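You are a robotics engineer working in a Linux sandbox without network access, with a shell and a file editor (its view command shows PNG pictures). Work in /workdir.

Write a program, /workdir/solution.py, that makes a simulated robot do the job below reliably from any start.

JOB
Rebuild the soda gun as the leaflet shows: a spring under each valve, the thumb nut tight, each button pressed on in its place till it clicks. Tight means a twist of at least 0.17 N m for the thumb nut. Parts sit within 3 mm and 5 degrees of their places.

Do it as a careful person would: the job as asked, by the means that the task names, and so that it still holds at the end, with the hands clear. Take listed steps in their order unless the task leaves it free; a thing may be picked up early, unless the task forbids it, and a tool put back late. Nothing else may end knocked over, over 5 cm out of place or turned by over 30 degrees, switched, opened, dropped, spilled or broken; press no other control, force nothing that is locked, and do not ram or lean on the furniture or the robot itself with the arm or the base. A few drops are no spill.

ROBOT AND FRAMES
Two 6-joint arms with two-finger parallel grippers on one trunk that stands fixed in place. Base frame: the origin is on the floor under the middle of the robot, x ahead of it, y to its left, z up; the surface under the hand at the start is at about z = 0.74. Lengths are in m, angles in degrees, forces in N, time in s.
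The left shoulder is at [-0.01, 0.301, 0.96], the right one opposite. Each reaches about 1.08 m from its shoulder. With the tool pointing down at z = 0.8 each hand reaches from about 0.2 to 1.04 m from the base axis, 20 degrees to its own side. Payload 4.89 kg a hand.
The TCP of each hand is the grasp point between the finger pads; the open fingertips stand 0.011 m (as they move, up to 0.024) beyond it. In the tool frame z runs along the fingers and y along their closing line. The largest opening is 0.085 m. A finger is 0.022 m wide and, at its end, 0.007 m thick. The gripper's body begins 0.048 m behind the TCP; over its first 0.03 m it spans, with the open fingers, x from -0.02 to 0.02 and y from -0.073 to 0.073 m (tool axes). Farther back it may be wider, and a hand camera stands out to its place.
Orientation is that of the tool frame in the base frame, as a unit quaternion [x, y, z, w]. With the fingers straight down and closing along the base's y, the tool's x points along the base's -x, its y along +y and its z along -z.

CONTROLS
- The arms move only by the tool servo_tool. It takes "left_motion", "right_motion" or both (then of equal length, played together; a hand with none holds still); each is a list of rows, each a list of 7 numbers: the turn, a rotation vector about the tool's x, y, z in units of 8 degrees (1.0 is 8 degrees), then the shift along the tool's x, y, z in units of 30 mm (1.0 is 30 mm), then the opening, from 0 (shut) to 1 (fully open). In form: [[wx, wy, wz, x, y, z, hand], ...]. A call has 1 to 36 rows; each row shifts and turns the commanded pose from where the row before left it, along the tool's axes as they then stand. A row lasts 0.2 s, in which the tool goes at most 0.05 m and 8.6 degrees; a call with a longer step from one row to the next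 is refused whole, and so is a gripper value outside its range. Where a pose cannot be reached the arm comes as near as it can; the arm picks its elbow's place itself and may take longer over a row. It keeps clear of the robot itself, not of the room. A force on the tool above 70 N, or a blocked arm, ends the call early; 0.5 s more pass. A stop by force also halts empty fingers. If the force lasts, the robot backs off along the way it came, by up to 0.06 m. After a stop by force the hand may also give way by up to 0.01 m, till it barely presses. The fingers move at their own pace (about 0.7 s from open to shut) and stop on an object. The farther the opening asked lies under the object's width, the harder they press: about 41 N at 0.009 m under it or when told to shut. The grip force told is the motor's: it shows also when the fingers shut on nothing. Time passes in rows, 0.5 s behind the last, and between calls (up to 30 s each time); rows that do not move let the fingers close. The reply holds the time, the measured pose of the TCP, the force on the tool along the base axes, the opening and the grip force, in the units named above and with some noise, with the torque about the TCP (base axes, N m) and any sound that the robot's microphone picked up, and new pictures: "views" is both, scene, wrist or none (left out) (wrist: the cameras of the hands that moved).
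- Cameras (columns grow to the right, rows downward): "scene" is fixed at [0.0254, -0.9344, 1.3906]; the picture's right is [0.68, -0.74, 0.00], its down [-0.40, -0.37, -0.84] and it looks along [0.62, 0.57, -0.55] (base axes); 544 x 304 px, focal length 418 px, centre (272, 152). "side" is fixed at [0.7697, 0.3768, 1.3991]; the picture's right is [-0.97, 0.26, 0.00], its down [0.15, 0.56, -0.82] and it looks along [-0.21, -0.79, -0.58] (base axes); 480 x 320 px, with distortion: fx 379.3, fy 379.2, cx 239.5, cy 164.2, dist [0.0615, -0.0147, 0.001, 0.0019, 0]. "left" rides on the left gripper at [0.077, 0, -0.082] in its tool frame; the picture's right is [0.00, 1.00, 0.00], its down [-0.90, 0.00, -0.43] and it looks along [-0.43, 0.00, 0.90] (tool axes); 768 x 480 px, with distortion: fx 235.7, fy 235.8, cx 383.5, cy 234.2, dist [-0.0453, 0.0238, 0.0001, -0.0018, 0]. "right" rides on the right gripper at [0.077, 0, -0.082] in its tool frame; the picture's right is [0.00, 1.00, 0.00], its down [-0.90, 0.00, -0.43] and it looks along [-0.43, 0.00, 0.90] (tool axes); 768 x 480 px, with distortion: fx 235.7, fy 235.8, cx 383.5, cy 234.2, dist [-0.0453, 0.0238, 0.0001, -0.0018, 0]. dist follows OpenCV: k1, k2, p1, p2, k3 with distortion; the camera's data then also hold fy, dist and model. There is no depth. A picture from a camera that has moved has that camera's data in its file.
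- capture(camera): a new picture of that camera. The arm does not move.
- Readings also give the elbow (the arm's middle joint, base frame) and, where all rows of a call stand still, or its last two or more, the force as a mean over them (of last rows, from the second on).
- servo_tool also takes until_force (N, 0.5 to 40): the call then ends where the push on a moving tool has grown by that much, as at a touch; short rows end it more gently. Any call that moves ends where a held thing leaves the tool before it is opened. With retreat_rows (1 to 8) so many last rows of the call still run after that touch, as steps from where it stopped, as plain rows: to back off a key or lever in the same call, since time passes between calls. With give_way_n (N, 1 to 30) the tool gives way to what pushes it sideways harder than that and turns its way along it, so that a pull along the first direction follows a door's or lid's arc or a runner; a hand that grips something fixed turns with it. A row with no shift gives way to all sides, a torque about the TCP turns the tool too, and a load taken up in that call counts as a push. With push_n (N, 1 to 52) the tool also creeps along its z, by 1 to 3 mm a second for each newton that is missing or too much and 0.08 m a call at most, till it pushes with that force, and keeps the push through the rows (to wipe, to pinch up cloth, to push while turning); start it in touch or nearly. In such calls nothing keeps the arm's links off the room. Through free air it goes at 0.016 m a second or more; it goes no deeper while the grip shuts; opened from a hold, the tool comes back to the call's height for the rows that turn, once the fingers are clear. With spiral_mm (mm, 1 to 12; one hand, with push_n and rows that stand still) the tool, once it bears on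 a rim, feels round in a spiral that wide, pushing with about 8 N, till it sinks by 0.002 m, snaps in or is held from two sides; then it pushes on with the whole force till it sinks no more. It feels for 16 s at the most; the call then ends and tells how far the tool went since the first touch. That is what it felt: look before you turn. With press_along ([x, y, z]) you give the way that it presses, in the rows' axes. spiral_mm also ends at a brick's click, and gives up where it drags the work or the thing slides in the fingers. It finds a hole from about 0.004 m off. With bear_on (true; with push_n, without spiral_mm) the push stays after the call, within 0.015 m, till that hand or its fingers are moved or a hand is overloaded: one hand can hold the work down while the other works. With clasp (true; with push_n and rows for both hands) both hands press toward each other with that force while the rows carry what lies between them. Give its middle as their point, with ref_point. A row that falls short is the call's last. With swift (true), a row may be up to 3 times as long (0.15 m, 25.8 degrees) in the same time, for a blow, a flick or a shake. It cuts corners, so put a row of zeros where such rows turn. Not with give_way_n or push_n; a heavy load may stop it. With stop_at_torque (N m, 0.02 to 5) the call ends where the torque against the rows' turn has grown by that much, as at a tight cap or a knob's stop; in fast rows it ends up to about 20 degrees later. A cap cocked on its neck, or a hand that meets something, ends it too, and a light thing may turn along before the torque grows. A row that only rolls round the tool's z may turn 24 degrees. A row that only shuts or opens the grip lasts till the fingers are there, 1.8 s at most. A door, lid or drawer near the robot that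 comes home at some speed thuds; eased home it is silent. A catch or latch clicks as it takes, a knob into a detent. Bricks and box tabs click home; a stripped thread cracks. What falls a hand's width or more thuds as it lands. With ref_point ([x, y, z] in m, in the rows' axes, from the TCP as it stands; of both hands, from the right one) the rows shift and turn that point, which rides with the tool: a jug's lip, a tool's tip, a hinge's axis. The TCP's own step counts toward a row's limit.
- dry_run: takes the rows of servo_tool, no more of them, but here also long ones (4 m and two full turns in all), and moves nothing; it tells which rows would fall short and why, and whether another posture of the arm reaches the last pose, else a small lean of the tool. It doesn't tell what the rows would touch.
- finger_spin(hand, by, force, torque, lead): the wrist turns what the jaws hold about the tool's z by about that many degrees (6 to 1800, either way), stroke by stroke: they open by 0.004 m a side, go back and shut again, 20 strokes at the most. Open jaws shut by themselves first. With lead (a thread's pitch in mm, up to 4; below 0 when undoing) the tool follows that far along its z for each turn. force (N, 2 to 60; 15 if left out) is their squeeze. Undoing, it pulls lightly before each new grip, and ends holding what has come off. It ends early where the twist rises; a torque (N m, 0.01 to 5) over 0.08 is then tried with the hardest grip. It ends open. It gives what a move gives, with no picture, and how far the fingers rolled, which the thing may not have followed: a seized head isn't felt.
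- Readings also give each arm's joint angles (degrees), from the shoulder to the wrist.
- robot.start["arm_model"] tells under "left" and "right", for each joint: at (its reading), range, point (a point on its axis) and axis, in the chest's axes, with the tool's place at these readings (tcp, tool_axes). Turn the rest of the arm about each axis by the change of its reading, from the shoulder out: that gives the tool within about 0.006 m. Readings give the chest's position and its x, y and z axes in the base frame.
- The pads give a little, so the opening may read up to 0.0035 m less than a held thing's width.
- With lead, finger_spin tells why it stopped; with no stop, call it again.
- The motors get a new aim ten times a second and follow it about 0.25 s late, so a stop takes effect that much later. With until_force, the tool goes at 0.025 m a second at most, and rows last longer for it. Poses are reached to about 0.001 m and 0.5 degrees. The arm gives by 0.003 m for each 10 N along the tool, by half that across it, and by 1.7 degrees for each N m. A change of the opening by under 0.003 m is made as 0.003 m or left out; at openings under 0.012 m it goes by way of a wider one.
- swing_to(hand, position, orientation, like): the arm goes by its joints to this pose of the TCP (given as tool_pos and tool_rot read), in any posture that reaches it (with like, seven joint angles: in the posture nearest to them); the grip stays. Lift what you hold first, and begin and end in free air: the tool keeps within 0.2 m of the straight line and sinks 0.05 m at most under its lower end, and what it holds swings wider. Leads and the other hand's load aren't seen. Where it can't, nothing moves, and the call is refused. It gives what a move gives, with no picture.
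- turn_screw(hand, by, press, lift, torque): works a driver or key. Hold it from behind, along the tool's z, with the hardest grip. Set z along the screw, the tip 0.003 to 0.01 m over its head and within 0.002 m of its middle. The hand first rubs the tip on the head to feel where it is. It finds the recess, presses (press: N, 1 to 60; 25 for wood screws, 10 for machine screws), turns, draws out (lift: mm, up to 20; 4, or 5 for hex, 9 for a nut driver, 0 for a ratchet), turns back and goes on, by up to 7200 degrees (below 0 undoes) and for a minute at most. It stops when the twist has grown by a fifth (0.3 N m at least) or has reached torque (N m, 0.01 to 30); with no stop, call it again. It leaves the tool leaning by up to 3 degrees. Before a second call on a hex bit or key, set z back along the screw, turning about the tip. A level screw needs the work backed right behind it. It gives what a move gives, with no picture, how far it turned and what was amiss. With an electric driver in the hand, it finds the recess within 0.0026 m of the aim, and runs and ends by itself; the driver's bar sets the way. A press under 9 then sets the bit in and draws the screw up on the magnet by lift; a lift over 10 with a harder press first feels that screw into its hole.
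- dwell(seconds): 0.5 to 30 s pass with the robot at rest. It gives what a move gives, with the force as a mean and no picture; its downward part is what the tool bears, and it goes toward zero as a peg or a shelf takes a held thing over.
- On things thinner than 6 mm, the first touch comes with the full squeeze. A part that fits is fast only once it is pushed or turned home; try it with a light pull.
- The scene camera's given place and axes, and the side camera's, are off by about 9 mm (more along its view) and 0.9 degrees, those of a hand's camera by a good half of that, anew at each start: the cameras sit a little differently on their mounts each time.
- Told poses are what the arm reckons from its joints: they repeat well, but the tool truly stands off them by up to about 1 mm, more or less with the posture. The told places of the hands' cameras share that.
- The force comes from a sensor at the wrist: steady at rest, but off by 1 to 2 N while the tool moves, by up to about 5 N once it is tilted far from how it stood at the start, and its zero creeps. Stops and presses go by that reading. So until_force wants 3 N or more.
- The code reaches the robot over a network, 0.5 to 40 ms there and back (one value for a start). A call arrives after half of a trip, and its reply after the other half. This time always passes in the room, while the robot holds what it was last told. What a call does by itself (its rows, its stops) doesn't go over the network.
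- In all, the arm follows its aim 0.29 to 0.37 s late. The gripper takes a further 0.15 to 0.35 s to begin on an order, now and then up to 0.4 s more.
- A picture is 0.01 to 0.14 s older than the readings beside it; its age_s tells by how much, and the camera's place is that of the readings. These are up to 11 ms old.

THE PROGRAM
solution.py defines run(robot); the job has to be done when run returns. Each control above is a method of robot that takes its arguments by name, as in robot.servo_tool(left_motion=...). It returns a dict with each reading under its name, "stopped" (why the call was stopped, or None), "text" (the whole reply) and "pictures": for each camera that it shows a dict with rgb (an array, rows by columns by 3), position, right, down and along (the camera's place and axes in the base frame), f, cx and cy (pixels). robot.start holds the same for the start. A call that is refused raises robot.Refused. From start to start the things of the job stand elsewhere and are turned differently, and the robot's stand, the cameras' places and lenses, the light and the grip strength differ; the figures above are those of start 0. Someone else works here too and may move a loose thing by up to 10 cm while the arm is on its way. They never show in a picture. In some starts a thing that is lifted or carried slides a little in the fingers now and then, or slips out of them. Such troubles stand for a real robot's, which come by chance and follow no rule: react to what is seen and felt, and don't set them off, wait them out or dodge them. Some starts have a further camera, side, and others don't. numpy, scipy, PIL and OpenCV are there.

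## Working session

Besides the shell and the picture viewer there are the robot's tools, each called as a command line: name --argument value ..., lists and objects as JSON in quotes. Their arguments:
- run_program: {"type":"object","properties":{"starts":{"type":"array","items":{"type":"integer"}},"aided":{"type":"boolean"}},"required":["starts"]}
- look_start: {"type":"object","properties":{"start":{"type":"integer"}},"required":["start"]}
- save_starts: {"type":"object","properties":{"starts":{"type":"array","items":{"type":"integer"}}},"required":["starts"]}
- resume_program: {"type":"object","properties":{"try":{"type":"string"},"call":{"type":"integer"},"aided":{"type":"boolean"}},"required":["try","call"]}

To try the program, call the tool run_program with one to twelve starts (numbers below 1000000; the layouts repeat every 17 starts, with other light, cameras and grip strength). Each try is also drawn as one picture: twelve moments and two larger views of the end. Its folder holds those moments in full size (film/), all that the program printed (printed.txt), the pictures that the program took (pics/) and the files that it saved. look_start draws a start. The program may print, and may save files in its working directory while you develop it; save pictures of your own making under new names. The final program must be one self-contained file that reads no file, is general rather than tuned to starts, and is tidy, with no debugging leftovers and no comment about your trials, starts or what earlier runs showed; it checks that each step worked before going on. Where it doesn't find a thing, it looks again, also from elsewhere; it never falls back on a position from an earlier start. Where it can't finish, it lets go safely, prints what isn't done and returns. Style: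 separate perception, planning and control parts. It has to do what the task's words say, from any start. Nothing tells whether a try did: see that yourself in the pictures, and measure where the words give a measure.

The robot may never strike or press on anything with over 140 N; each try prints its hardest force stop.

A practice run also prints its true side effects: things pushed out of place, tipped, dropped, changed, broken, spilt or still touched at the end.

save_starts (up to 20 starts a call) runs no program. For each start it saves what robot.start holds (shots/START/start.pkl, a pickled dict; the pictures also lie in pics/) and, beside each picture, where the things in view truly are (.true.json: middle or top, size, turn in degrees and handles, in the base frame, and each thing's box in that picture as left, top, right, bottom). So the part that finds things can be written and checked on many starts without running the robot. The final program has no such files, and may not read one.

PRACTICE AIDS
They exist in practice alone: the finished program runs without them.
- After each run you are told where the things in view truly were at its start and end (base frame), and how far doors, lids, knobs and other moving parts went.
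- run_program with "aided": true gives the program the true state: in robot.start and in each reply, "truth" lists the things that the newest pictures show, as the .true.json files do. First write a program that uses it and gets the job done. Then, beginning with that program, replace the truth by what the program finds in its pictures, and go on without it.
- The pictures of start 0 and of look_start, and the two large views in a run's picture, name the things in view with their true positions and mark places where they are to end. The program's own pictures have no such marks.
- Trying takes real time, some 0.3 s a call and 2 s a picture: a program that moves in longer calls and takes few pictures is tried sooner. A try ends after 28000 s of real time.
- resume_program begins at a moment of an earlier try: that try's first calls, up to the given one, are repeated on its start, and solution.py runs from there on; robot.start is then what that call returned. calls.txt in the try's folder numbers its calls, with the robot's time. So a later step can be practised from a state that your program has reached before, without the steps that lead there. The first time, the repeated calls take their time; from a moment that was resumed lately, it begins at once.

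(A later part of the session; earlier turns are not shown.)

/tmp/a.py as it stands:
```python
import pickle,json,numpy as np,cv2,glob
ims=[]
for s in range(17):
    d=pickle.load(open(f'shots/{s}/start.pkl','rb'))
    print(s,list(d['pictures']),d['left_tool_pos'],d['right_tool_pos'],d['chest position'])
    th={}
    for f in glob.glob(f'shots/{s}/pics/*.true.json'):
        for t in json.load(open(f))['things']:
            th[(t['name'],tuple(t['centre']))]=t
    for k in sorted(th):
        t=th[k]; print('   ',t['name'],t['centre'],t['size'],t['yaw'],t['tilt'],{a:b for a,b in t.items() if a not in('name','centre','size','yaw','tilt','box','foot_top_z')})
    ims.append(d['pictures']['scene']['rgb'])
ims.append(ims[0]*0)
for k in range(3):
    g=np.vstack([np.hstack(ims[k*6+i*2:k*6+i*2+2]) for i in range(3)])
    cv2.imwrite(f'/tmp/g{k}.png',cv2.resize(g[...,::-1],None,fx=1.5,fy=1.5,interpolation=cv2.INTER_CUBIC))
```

View /tmp/g0.png

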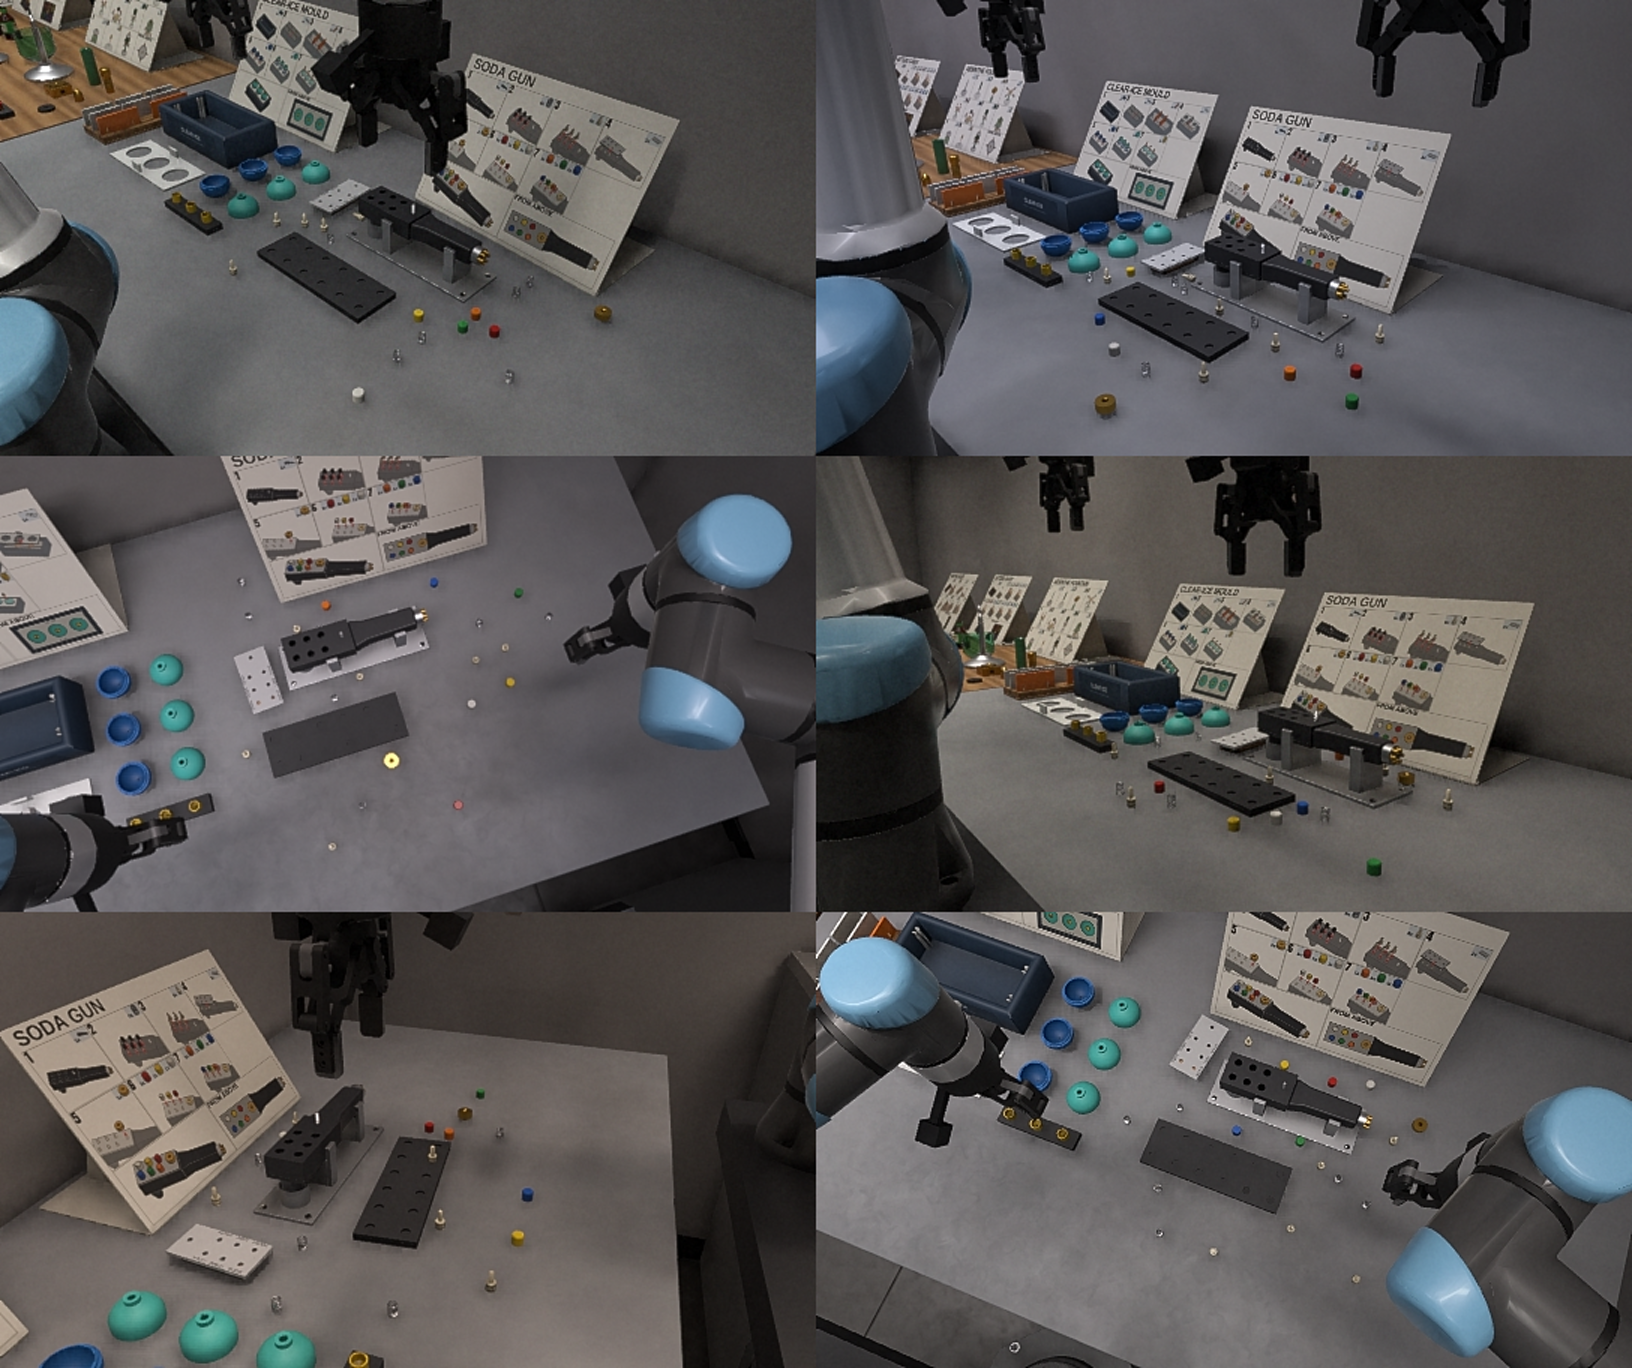

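View /tmp/g1.png

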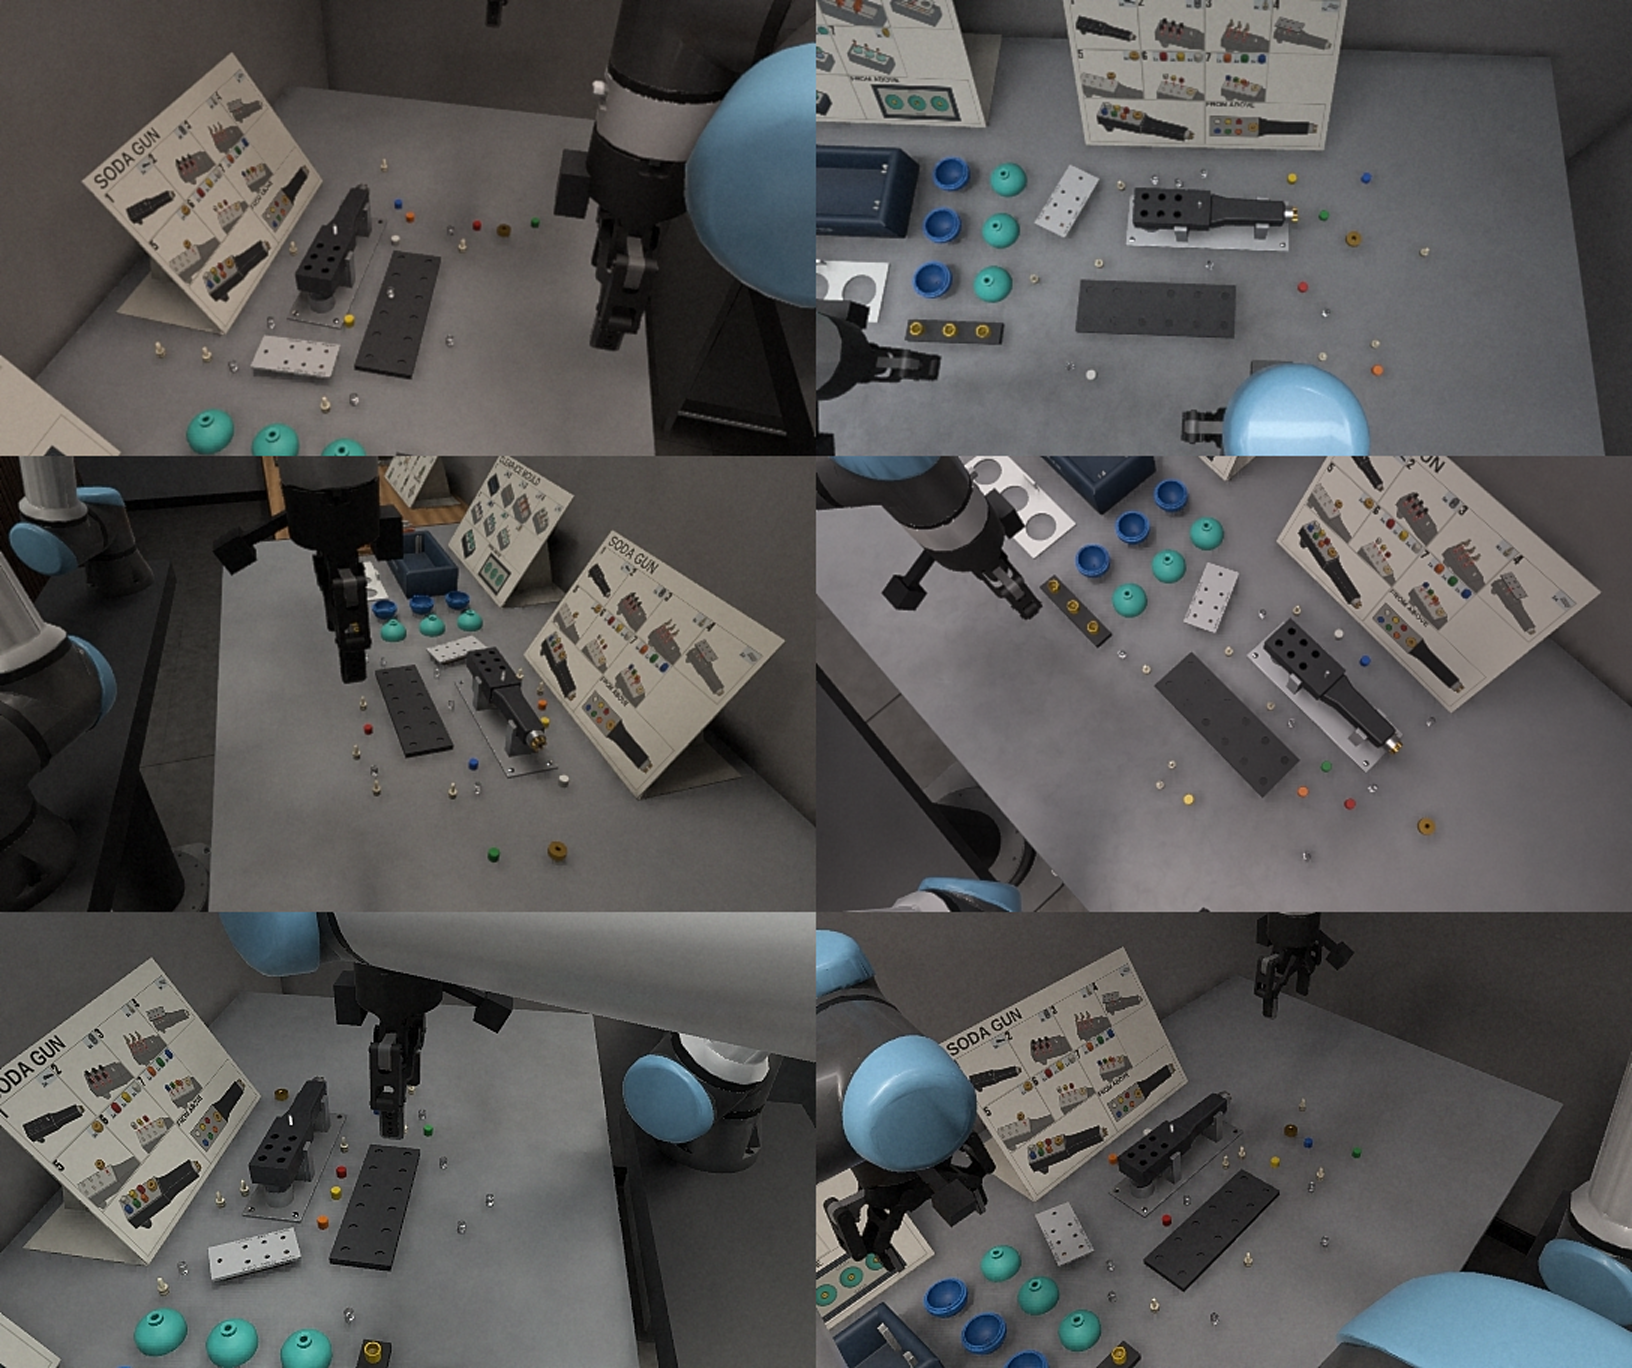

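View /tmp/g2.png

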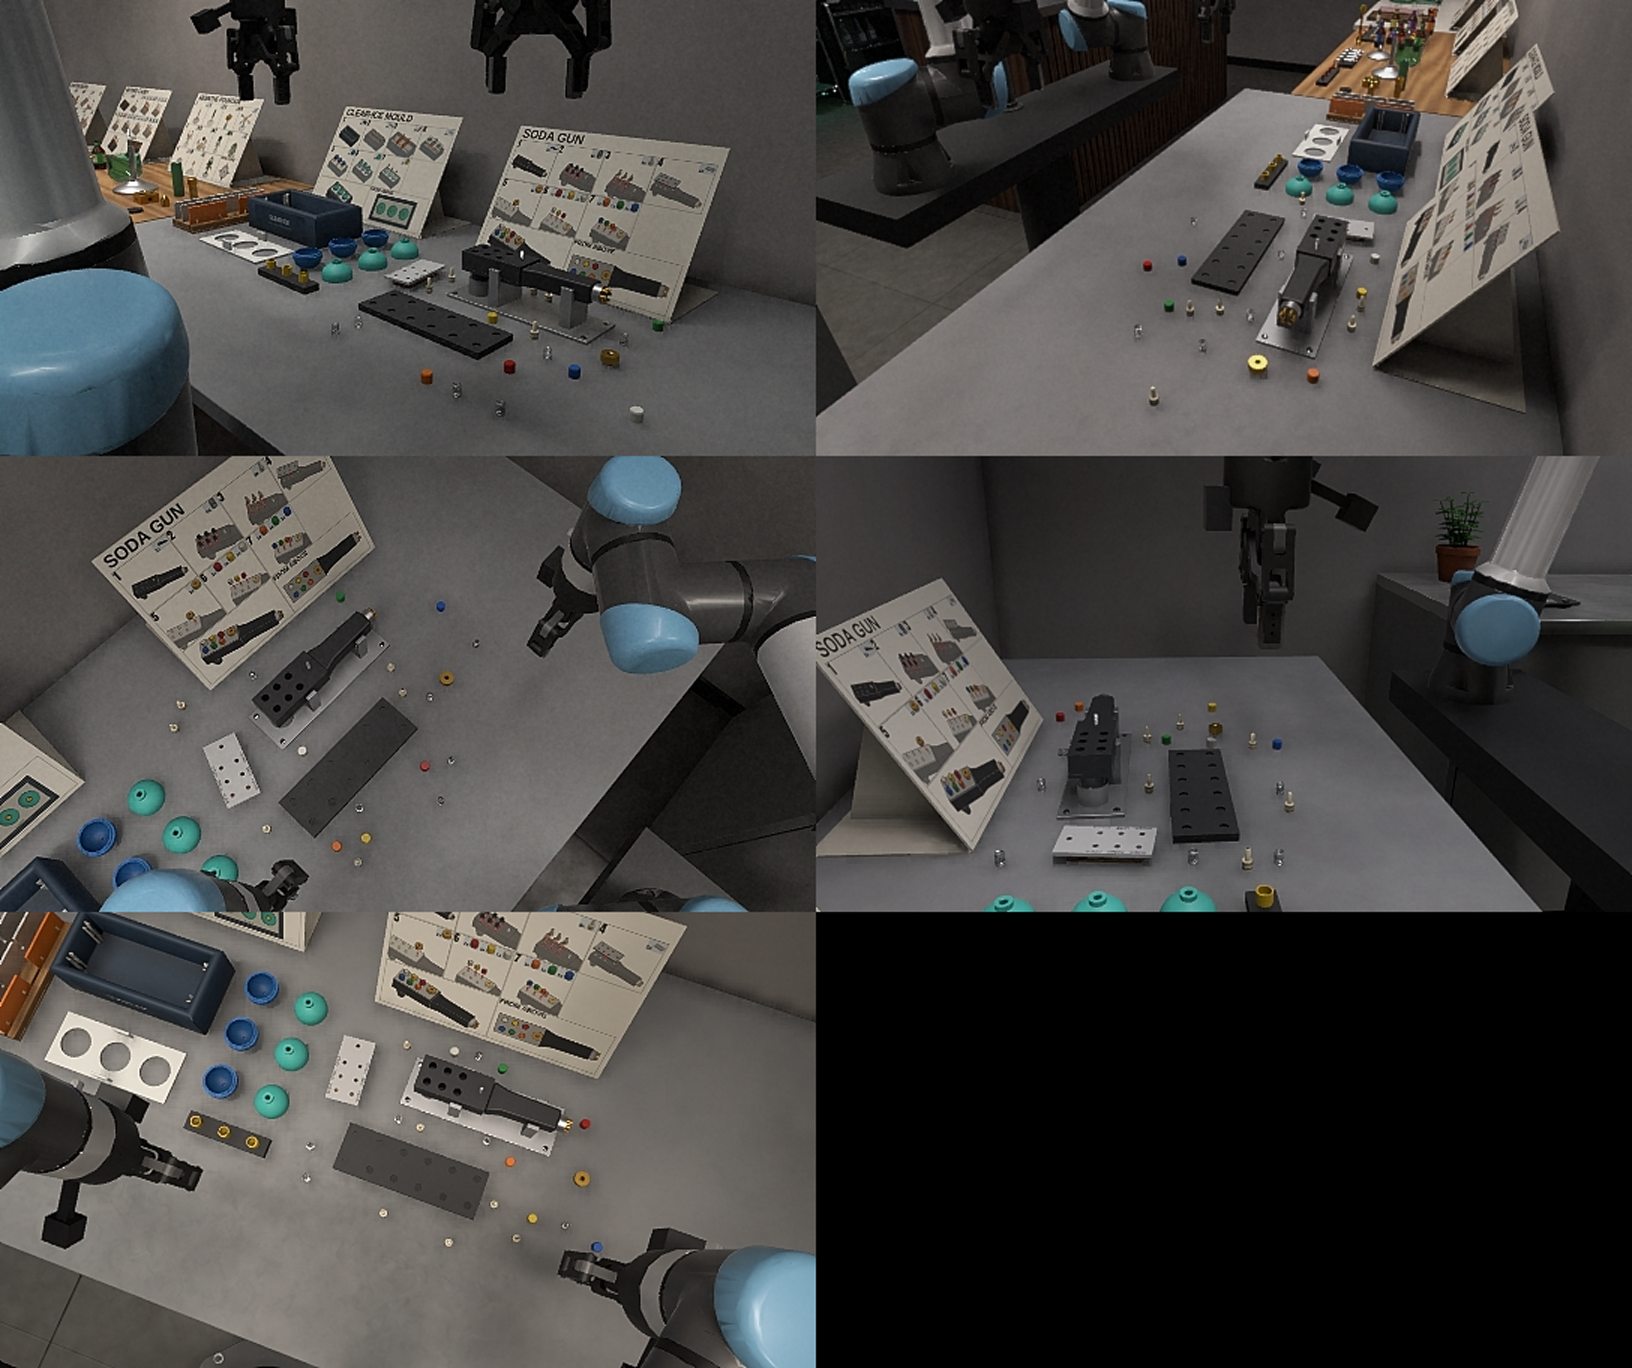

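```bash
cd /workdir; python3 /tmp/a.py | tail -n +151 | grep -v ' 0 {}' ; python3 /tmp/a.py | grep -E 'plate'; python3 /tmp/a.py | grep -E 'spool|spring|nut|button \[' | grep -vE '0\.(754|748|747)\]'
```

```text
9 ['scene', 'right', 'left', 'side'] [0.4695, -0.0675, 1.0852] [0.3868, -0.5557, 1.1271] [-0.0001, 0.0002, 0.9601]
10 ['scene', 'right', 'left', 'side'] [0.467, -0.0813, 1.0579] [0.4006, -0.5174, 1.0958] [-0.0, -0.0, 0.9602]
11 ['scene', 'right', 'left', 'side'] [0.6382, 0.2143, 1.0683] [0.633, -0.3972, 1.0511] [0.0, 0.0, 0.96]
12 ['scene', 'right', 'left', 'side'] [0.4735, 0.0144, 1.0997] [0.5131, -0.4178, 1.1281] [-0.0001, -0.0, 0.9602]
13 ['scene', 'right', 'left', 'side'] [0.5603, -0.021, 1.0585] [0.471, -0.5212, 1.0655] [0.0001, -0.0002, 0.96]
14 ['scene', 'right', 'left', 'side'] [0.4662, -0.0868, 1.0744] [0.4455, -0.611, 1.039] [-0.0, -0.0, 0.9601]
15 ['scene', 'right', 'left', 'side'] [0.553, 0.0916, 1.0546] [0.4724, -0.4321, 1.0948] [-0.0, -0.0, 0.9599]
16 ['scene', 'right', 'left', 'side'] [0.5536, 0.087, 1.1234] [0.602, -0.4257, 1.1392] [0.0002, 0.0001, 0.9603]
    button plate [0.719, -0.11, 0.756] [0.117, 0.058, 0.005] 5.0 0 {}
    button plate [0.69, -0.065, 0.756] [0.117, 0.058, 0.005] 0.0 0 {}
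    button plate [0.729, -0.057, 0.756] [0.117, 0.058, 0.005] 4.0 0 {}
    button plate [0.698, -0.15, 0.756] [0.117, 0.058, 0.005] 7.0 0 {}
    button plate [0.772, -0.009, 0.756] [0.117, 0.058, 0.005] -4.0 0 {}
    button plate [0.835, -0.105, 0.756] [0.117, 0.058, 0.005] -9.0 0 {}
    button plate [0.836, -0.079, 0.756] [0.117, 0.058, 0.005] 5.0 0 {}
    button plate [0.866, -0.052, 0.756] [0.117, 0.058, 0.005] -24.0 0 {}
    button plate [0.782, -0.01, 0.756] [0.117, 0.058, 0.005] 13.0 0 {}
    button plate [0.722, -0.142, 0.756] [0.117, 0.058, 0.005] 26.0 0 {}
    button plate [0.683, -0.125, 0.756] [0.117, 0.058, 0.005] 29.0 0 {}
    button plate [0.766, 0.008, 0.756] [0.117, 0.058, 0.005] -21.0 0 {}
    button plate [0.767, -0.009, 0.756] [0.117, 0.058, 0.005] 7.0 0 {}
    button plate [0.896, -0.182, 0.756] [0.117, 0.058, 0.005] 7.0 0 {}
    button plate [0.73, -0.172, 0.756] [0.117, 0.058, 0.005] -20.0 0 {}
    button plate [0.713, -0.024, 0.756] [0.117, 0.058, 0.005] -7.0 0 {}
    button plate [0.818, -0.006, 0.756] [0.117, 0.058, 0.005] 5.0 0 {}
    valve spool [0.704, -0.178, 0.746] [0.012, 0.012, 0.028] 179.0 90 {}
    valve spool [0.661, -0.132, 0.746] [0.012, 0.012, 0.028] 2.0 90 {}
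    valve spool [0.585, -0.295, 0.762] [0.012, 0.012, 0.028] 108.0 0 {}
    valve spring [0.738, -0.237, 0.756] [0.012, 0.012, 0.016] -43.0 0 {}
```

```bash
mkdir -p /workdir/dev; cd /workdir; cat > dev/base.py <<'E'
import numpy as np, cv2, pickle, os, sys
from scipy.spatial.transform import Rotation as Rot
def down(yaw=0, pitch=0, roll=0):
    return (Rot.from_euler('z',yaw,degrees=True)*Rot.from_quat([0,1,0,0])*Rot.from_euler('y',pitch,degrees=True)*Rot.from_euler('x',roll,degrees=True))
class Arm:
    def __init__(s,robot,side):
        s.r=robot; s.side=side; s.last=robot.start
        s.p=np.array(robot.start[side+'_tool_pos'],float); s.R=Rot.from_quat(robot.start[side+'_tool_rot']); s.g=min(1,robot.start[side+'_width']/0.085)
        s.n=0
    def meas(s): return np.array(s.last[s.side+'_tool_pos']),Rot.from_quat(s.last[s.side+'_tool_rot'])
    def go(s,p=None,R=None,g=None,step=0.04,astep=7,hold=0,**kw):
        p=s.p if p is None else np.array(p,float); R=s.R if R is None else R
        if g is not None: s.g=g
        rv=(s.R.inv()*R).as_rotvec()
        n=max(1,int(np.ceil(max(np.linalg.norm(p-s.p)/step,np.degrees(np.linalg.norm(rv))/astep))))
        rows=[];Rc=s.R
        for i in range(n):
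            d=Rc.inv().apply((p-s.p)/n)
            rows.append(list(np.degrees(rv/n)/8)+list(d/0.03)+[s.g]); Rc=Rc*Rot.from_rotvec(rv/n)
        rows+=[[0]*6+[s.g]]*hold
        for i in range(0,len(rows),36):
            s.last=s.r.servo_tool(**{s.side+'_motion':[[float(x) for x in r] for r in rows[i:i+36]]},**kw)
            if s.last['stopped']: break
        s.p,s.R=p,R
        mp,mR=s.meas()
        print(s.side,'go',np.round(p,4),'err',np.round((mp-p)*1000,1),np.round(np.degrees((R.inv()*mR).as_rotvec()),2),'F',s.last[s.side+'_wrist_force'],'w',s.last[s.side+'_width'],s.last[s.side+'_finger_force'],s.last['stopped'],'t',s.last['clock'])
        if s.last['stopped']: print(s.last['text']); s.p,s.R=mp,mR
        return s.last
    def shot(s,name,cam=None):
        r=s.r.capture(camera=cam or s.side)
        pickle.dump(r,open(f'{name}.pkl','wb'))
        return r
E
cat > dev/e1.py <<'E'
def run(robot):
    print(os.getcwd(), os.path.exists('/workdir/dev/base.py'))
    print([t['name'] for t in robot.start.get('truth',[])])
    a=Arm(robot,'right')
    a.go([0.60,-0.33,1.0],down(0)); r=a.shot('a0'); print(r['text']); print(r.keys())
    a.go([0.70,-0.33,1.0],down(0,-15)); a.shot('a1')
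    a.go([0.76,-0.28,0.96],down(0,-20)); a.shot('a2')
    a.go([0.76,-0.42,0.96],down(0,-20)); a.shot('a3')
    a.go([0.74,-0.42,0.88],down(0,-20)); a.shot('a4')
    a.go([0.74,-0.28,0.88],down(0,-20)); a.shot('a5')
    a.go([0.69,-0.26,0.90],down(0)); a.shot('a6')
    a.go([0.69,-0.26,0.86],down(0)); a.shot('a7')
    a.go([0.70,-0.13,0.88],down(0)); a.shot('a8')
    a.go([0.70,-0.13,0.81],down(0)); a.shot('a9')
    a.go([0.62,-0.15,0.86],down(0)); 
    a.go([0.62,-0.15,0.79],down(0)); a.shot('a10')
    a.go([0.62,-0.15,0.9],down(0)); 
    a.go([0.58,-0.49,0.9],down(0)); 
    a.go([0.58,-0.49,0.79],down(0)); a.shot('a11')
    a.go([0.58,-0.49,0.9],down(0)); 
    a.go([0.765,-0.657,0.9],down(0)); 
    a.go([0.765,-0.657,0.79],down(0)); a.shot('a12')
    a.go([0.765,-0.657,0.9],down(0),g=0); a.shot('a13')
E
cat dev/base.py dev/e1.py > solution.py
```

```text
(no output)
```

run_program --starts '[0]' --aided true

```text
start 0: the program ran to its end; ended at 29 s after 33 calls; force stops 0; side effects: none; picture: runs/002_start0/film.png
truly, at the start (base frame, m): valve spring middle [0.536, -0.488, 0.748], turned -18.0 degrees; valve spool middle [0.441, -0.149, 0.754], turned -104.0 degrees; valve spring middle [0.614, -0.198, 0.748], turned -177.0 degrees; valve spool middle [0.63, -0.163, 0.754], turned 110.0 degrees; valve spring middle [0.561, -0.625, 0.748], turned 109.0 degrees; valve spool middle [0.582, -0.084, 0.754], turned -86.0 degrees; valve spring middle [0.717, -0.529, 0.748], turned -118.0 degrees; valve spool middle [0.739, -0.175, 0.754], turned -38.0 degrees; valve spring middle [0.484, -0.487, 0.748], turned -38.0 degrees; valve spool middle [0.704, -0.178, 0.746], turned 179.0 degrees; valve spring middle [0.756, -0.53,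 0.748], turned 31.0 degrees; valve spool middle [0.615, -0.126, 0.754], turned 86.0 degrees; button plate middle [0.719, -0.11, 0.756], turned 5.0 degrees; thumb nut middle [0.765, -0.657, 0.748], turned 96.0 degrees; white push button middle [0.399, -0.498, 0.747], turned -150.0 degrees; yellow push button middle [0.57, -0.451, 0.747], turned 4.0 degrees
truly, at the end (base frame, m): valve spring middle [0.536, -0.488, 0.748], turned -18.0 degrees; valve spool middle [0.441, -0.149, 0.754], turned -104.0 degrees; valve spring middle [0.614, -0.198, 0.748], turned -177.0 degrees; valve spool middle [0.63, -0.163, 0.754], turned 110.0 degrees; valve spring middle [0.561, -0.625, 0.748], turned 109.0 degrees; valve spool middle [0.582, -0.084, 0.754], turned -86.0 degrees; valve spring middle [0.717, -0.529, 0.748], turned -118.0 degrees; valve spool middle [0.739, -0.175, 0.754], turned -38.0 degrees; valve spring middle [0.484, -0.487, 0.748], turned -38.0 degrees; valve spool middle [0.704, -0.178, 0.746], turned 179.0 degrees; valve spring middle [0.756, -0.53, 0.748], turned 31.0 degrees; valve spool middle [0.615, -0.126, 0.754], turned 86.0 degrees; button plate middle [0.719, -0.11, 0.756], turned 5.0 degrees; thumb nut middle [0.765, -0.657, 0.748], turned 96.0 degrees; white push button middle [0.399, -0.498, 0.747], turned -150.0 degrees; yellow push button middle [0.57, -0.451, 0.747], turned 4.0 degrees
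0 True
['valve spring', 'valve spool', 'valve spring', 'valve spool', 'valve spring', 'valve spool', 'valve spring', 'valve spool', 'valve spring', 'valve spool', 'valve spring', 'valve spool', 'button plate', 'thumb nut', 'white push button', 'yellow push button']
right go [ 0.6  -0.33  1.  ] err [-0.3  0.2 -0.3] [0.23 0.23 0.  ] F [-0.2, 0.2, 0.4] w 0.0853 0.2 None t 2.3
taken
dict_keys(['stopped', 'text', 'taken', 'truth', 'pictures'])
right go [ 0.7  -0.33  1.  ] err [ 0.4 -0.2 -0.5] [ 0.23  0.3  -0.03] F [-0.2, 0.0, 0.0] w 0.0853 0.1 None t 3.6
right go [ 0.76 -0.28  0.96] err [ 0.4 -0.2 -0.8] [-0.09  0.19  0.13] F [-0.3, -0.7, 0.3] w 0.0853 0.0 None t 4.9
right go [ 0.76 -0.42  0.96] err [-0.4 -0.6 -0.4] [-0.21 -0.04  0.15] F [-0.1, 0.0, -0.1] w 0.0853 0.2 None t 6.3
right go [ 0.74 -0.42  0.88] err [-0.6 -0.1 -0.6] [-0.09 -0.04  0.13] F [-0.1, 0.2, 0.1] w 0.0853 0.0 None t 7.6
right go [ 0.74 -0.28  0.88] err [ 0.2  0.4 -0.2] [0.04 0.08 0.23] F [0.0, -0.7, -0.4] w 0.0853 0.1 None t 9.1
right go [ 0.69 -0.26  0.9 ] err [ 0.   0.1 -0.1] [-0.11 -0.11  0.23] F [-0.2, 0.5, 0.3] w 0.0853 0.0 None t 10.4
right go [ 0.69 -0.26  0.86] err [-0.2 -0.2 -1.1] [-0.11  0.11  0.23] F [0.0, 0.1, 0.5] w 0.0853 0.1 None t 11.5
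right go [ 0.7  -0.13  0.88] err [ 0.5 -0.5 -0.5] [-0.11  0.11  0.23] F [-0.3, -0.3, 0.0] w 0.0853 0.1 None t 13.8
right go [ 0.7  -0.13  0.81] err [-0.5 -0.3 -0.5] [-0.11  0.11  0.23] F [-0.1, 0.3, 0.1] w 0.0853 0.0 None t 15.7
right go [ 0.62 -0.15  0.86] err [-0.5 -0.3 -0.5] [-0.11 -0.11  0.23] F [0.4, 0.3, 0.0] w 0.0853 0.0 None t 17.0
right go [ 0.62 -0.15  0.79] err [-0.3  0.3 -0.3] [-0.11  0.11  0.11] F [-0.1, -0.1, 0.0] w 0.0853 0.0 None t 18.1
right go [ 0.62 -0.15  0.9 ] err [-0.7  0.   0.1] [-0.11  0.    0.23] F [0.1, -0.1, -0.6] w 0.0853 0.1 None t 19.3
right go [ 0.58 -0.49  0.9 ] err [ 0.  -0.1 -0.2] [-0.34  0.    0.11] F [-0.3, 0.2, -0.1] w 0.0853 0.1 None t 21.8
right go [ 0.58 -0.49  0.79] err [0.  0.2 0.2] [-0.11  0.11  0.23] F [-0.2, 0.0, 0.1] w 0.0853 0.1 None t 23.0
right go [ 0.58 -0.49  0.9 ] err [ 0.2  0.1 -0.2] [-0.11  0.    0.23] F [-0.5, 0.5, -0.9] w 0.0853 0.0 None t 24.3
right go [ 0.765 -0.657  0.9  ] err [-0.4 -0.5 -0.3] [-0.23  0.34  0.11] F [-0.3, 0.1, -0.4] w 0.0853 0.1 None t 26.3
right go [ 0.765 -0.657  0.79 ] err [-0.2 -0.7 -0.7] [-0.11  0.11  0.23] F [-0.2, 0.1, 0.9] w 0.0853 0.2 None t 27.5
right go [ 0.765 -0.657  0.9  ] err [-0.6 -0.6 -0.1] [-0.11 -0.23  0.23] F [-0.1, -0.2, -0.3] w 0.0 23.4 None t 28.8
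```

```bash
cd /workdir; find runs | head -80; cat runs/002_start0/calls.txt | head; cat runs/002_start0/pics/*right.json | head -c 1000
```

```text
runs
runs/002_start0
runs/002_start0/film
runs/002_start0/film/03_11s.png
runs/002_start0/film/02_6s.png
runs/002_start0/film/09_29s.png
runs/002_start0/film/01_6s.png
runs/002_start0/film/11_29s.png
runs/002_start0/film/07_23s.png
runs/002_start0/film/05_17s.png
runs/002_start0/film/00_0s.png
runs/002_start0/film/04_11s.png
runs/002_start0/film/10_29s.png
runs/002_start0/film/06_17s.png
runs/002_start0/film/08_23s.png
runs/002_start0/calls.txt
runs/002_start0/solution.py
runs/002_start0/a8.pkl
runs/002_start0/a2.pkl
runs/002_start0/a3.pkl
runs/002_start0/a4.pkl
runs/002_start0/a12.pkl
runs/002_start0/a1.pkl
runs/002_start0/a7.pkl
runs/002_start0/a9.pkl
runs/002_start0/a11.pkl
runs/002_start0/a13.pkl
runs/002_start0/printed.txt
runs/002_start0/a6.pkl
runs/002_start0/a10.pkl
runs/002_start0/a0.pkl
runs/002_start0/pics
runs/002_start0/pics/015_right.json
runs/002_start0/pics/004_right.png
runs/002_start0/pics/011_right.json
runs/002_start0/pics/004_right.json
runs/002_start0/pics/000_scene.png
runs/002_start0/pics/000_left.json
runs/002_start0/pics/018_right.png
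runs/002_start0/pics/015_right.png
runs/002_start0/pics/000_left.png
runs/002_start0/pics/022_right.png
runs/002_start0/pics/038_right.png
runs/002_start0/pics/000_scene.json
runs/002_start0/pics/013_right.json
runs/002_start0/pics/035_right.png
runs/002_start0/pics/011_right.png
runs/002_start0/pics/009_right.json
runs/002_start0/pics/026_right.json
runs/002_start0/pics/035_right.json
runs/002_start0/pics/000_right.png
runs/002_start0/pics/018_right.json
runs/002_start0/pics/020_right.json
runs/002_start0/pics/002_right.png
runs/002_start0/pics/031_right.png
runs/002_start0/pics/009_right.png
runs/002_start0/pics/002_right.json
runs/002_start0/pics/026_right.png
runs/002_start0/pics/006_right.json
runs/002_start0/pics/000_side.json
runs/002_start0/pics/006_right.png
runs/002_start0/pics/038_right.json
runs/002_start0/pics/013_right.png
runs/002_start0/pics/022_right.json
runs/002_start0/pics/020_right.png
runs/002_start0/pics/000_right.json
runs/002_start0/pics/000_side.png
runs/002_start0/pics/031_right.json
runs/002_start0/a5.pkl
runs/002_start0/film.png
1 2.3 s servo_tool
2 2.3 s capture
3 3.6 s servo_tool
4 3.6 s capture
5 4.9 s servo_tool
6 4.9 s capture
7 6.3 s servo_tool
8 6.4 s capture
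9 7.6 s servo_tool
10 7.7 s capture
{"position": [0.362, -0.5365, 1.1887], "right": [-0.0003, 1.0, -0.0005], "down": [0.9037, 0.0005, 0.4282], "along": [0.4282, -0.0002, -0.9037], "f": 235.7, "cx": 383.5, "cy": 234.2, "fy": 235.8, "dist": [-0.0453, 0.0238, 0.0001, -0.0018, 0], "model": "radial", "age_s": 0.034}{"position": [0.525, -0.3289, 1.0809], "right": [-0.0007, 1.0, -0.0031], "down": [0.9046, 0.0019, 0.4264], "along": [0.4264, -0.0025, -0.9046], "f": 235.7, "cx": 383.5, "cy": 234.2, "fy": 235.8, "dist": [-0.0453, 0.0238, 0.0001, -0.0018, 0], "model": "radial", "age_s": 0.031}{"position": [0.6074, -0.3295, 1.0579], "right": [-0.0007, 1.0, -0.0039], "down": [0.765, 0.003, 0.6442], "along": [0.6442, -0.0025, -0.765], "f": 235.7, "cx": 383.5, "cy": 234.2, "fy": 235.8, "dist": [-0.0453, 0.0238, 0.0001, -0.0018, 0], "model": "radial", "age_s": 0.021}{"position": [0.6622, -0.2794, 1.0095], "right": [0.0008, 1.0, 0.0012], "down": [0.7043, -0.0014, 0.7099], "along": [0.7099, 0.0002, -0.7043], "f": 235.7, "cx": 383.5, "cy": 
```

View /workdir/runs/002_start0/film.png

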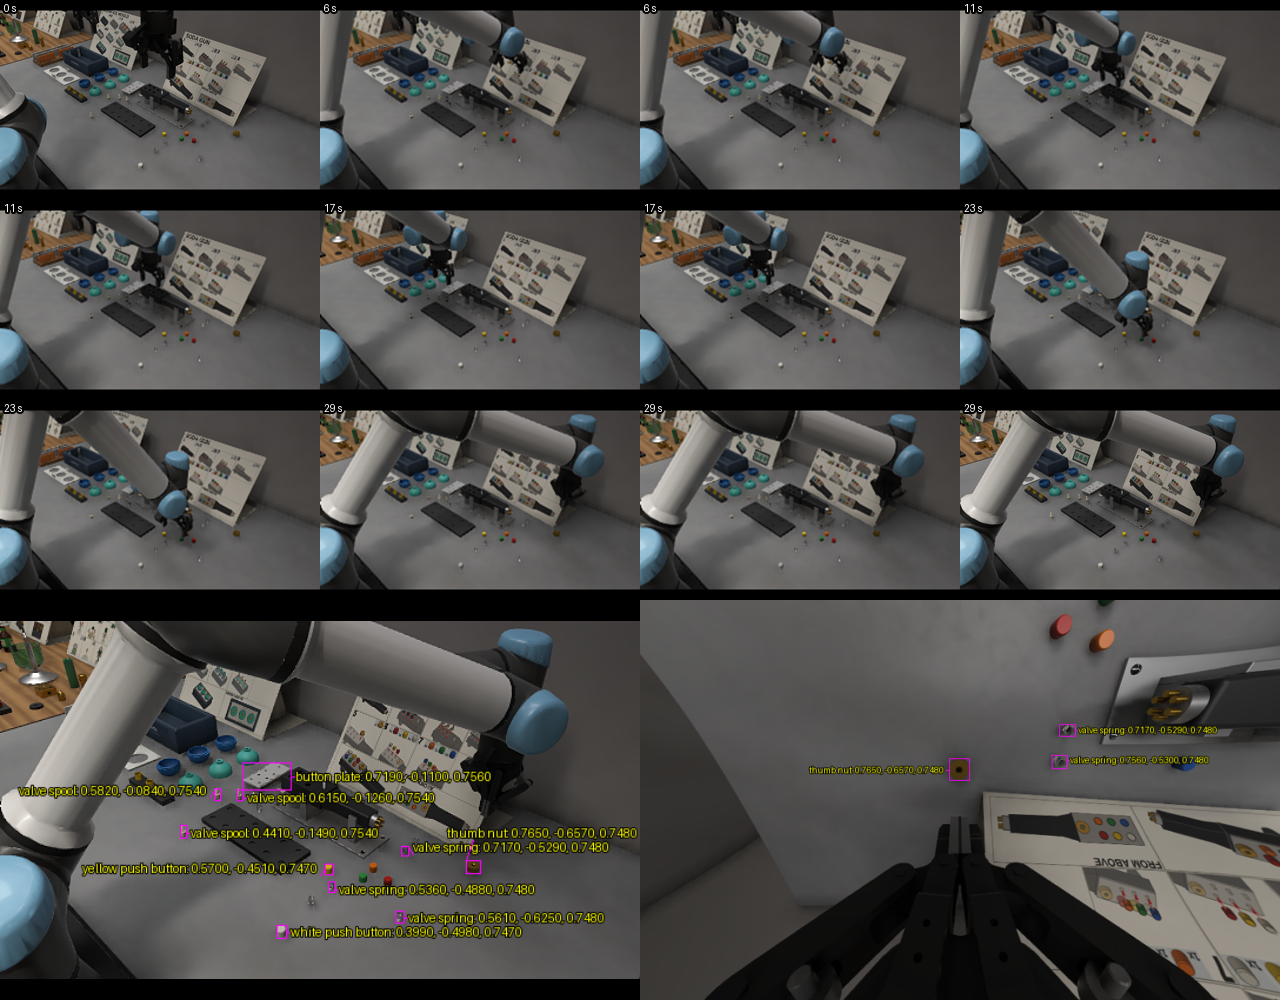

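```bash
cd /workdir; cat > dev/mont.py <<'E'
import sys,pickle,cv2,numpy as np
def load(f):
    if f.endswith('.png'): return cv2.imread(f)[...,::-1]
    d=pickle.load(open(f,'rb'))
    p=list(d['pictures'].values())[0] if 'pictures' in d else d
    return p['rgb']
if __name__=='__main__':
    out=sys.argv[1]; cols=int(sys.argv[2]); sc=float(sys.argv[3]); rot=int(sys.argv[4])
    ims=[]
    for f in sys.argv[5:]:
        crop=None
        if ':' in f: f,c=f.split(':'); crop=list(map(int,c.split(',')))
        im=load(f)
        if crop: im=im[crop[1]:crop[3],crop[0]:crop[2]]
        if rot: im=im[::-1,::-1]
        im=(255*(im/255.)**0.75).astype(np.uint8)
        ims.append(cv2.resize(np.ascontiguousarray(im[...,::-1]),None,fx=sc,fy=sc,interpolation=cv2.INTER_CUBIC))
    h=max(i.shape[0] for i in ims); w=max(i.shape[1] for i in ims)
    ims=[cv2.copyMakeBorder(i,0,h-i.shape[0]+2,0,w-i.shape[1]+2,0) for i in ims]
    while len(ims)%cols: ims.append(ims[0]*0)
    cv2.imwrite(out,np.vstack([np.hstack(ims[i:i+cols]) for i in range(0,len(ims),cols)]))
E
cd runs/002_start0; python3 ../../dev/mont.py /tmp/m1.png 2 1.1 1 a0.pkl a1.pkl a2.pkl a3.pkl a4.pkl a5.pkl;  python3 ../../dev/mont.py /tmp/m2.png 2 1.1 1 a6.pkl a7.pkl a8.pkl a9.pkl a10.pkl a11.pkl a12.pkl a13.pkl
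```

```text
(no output)
```

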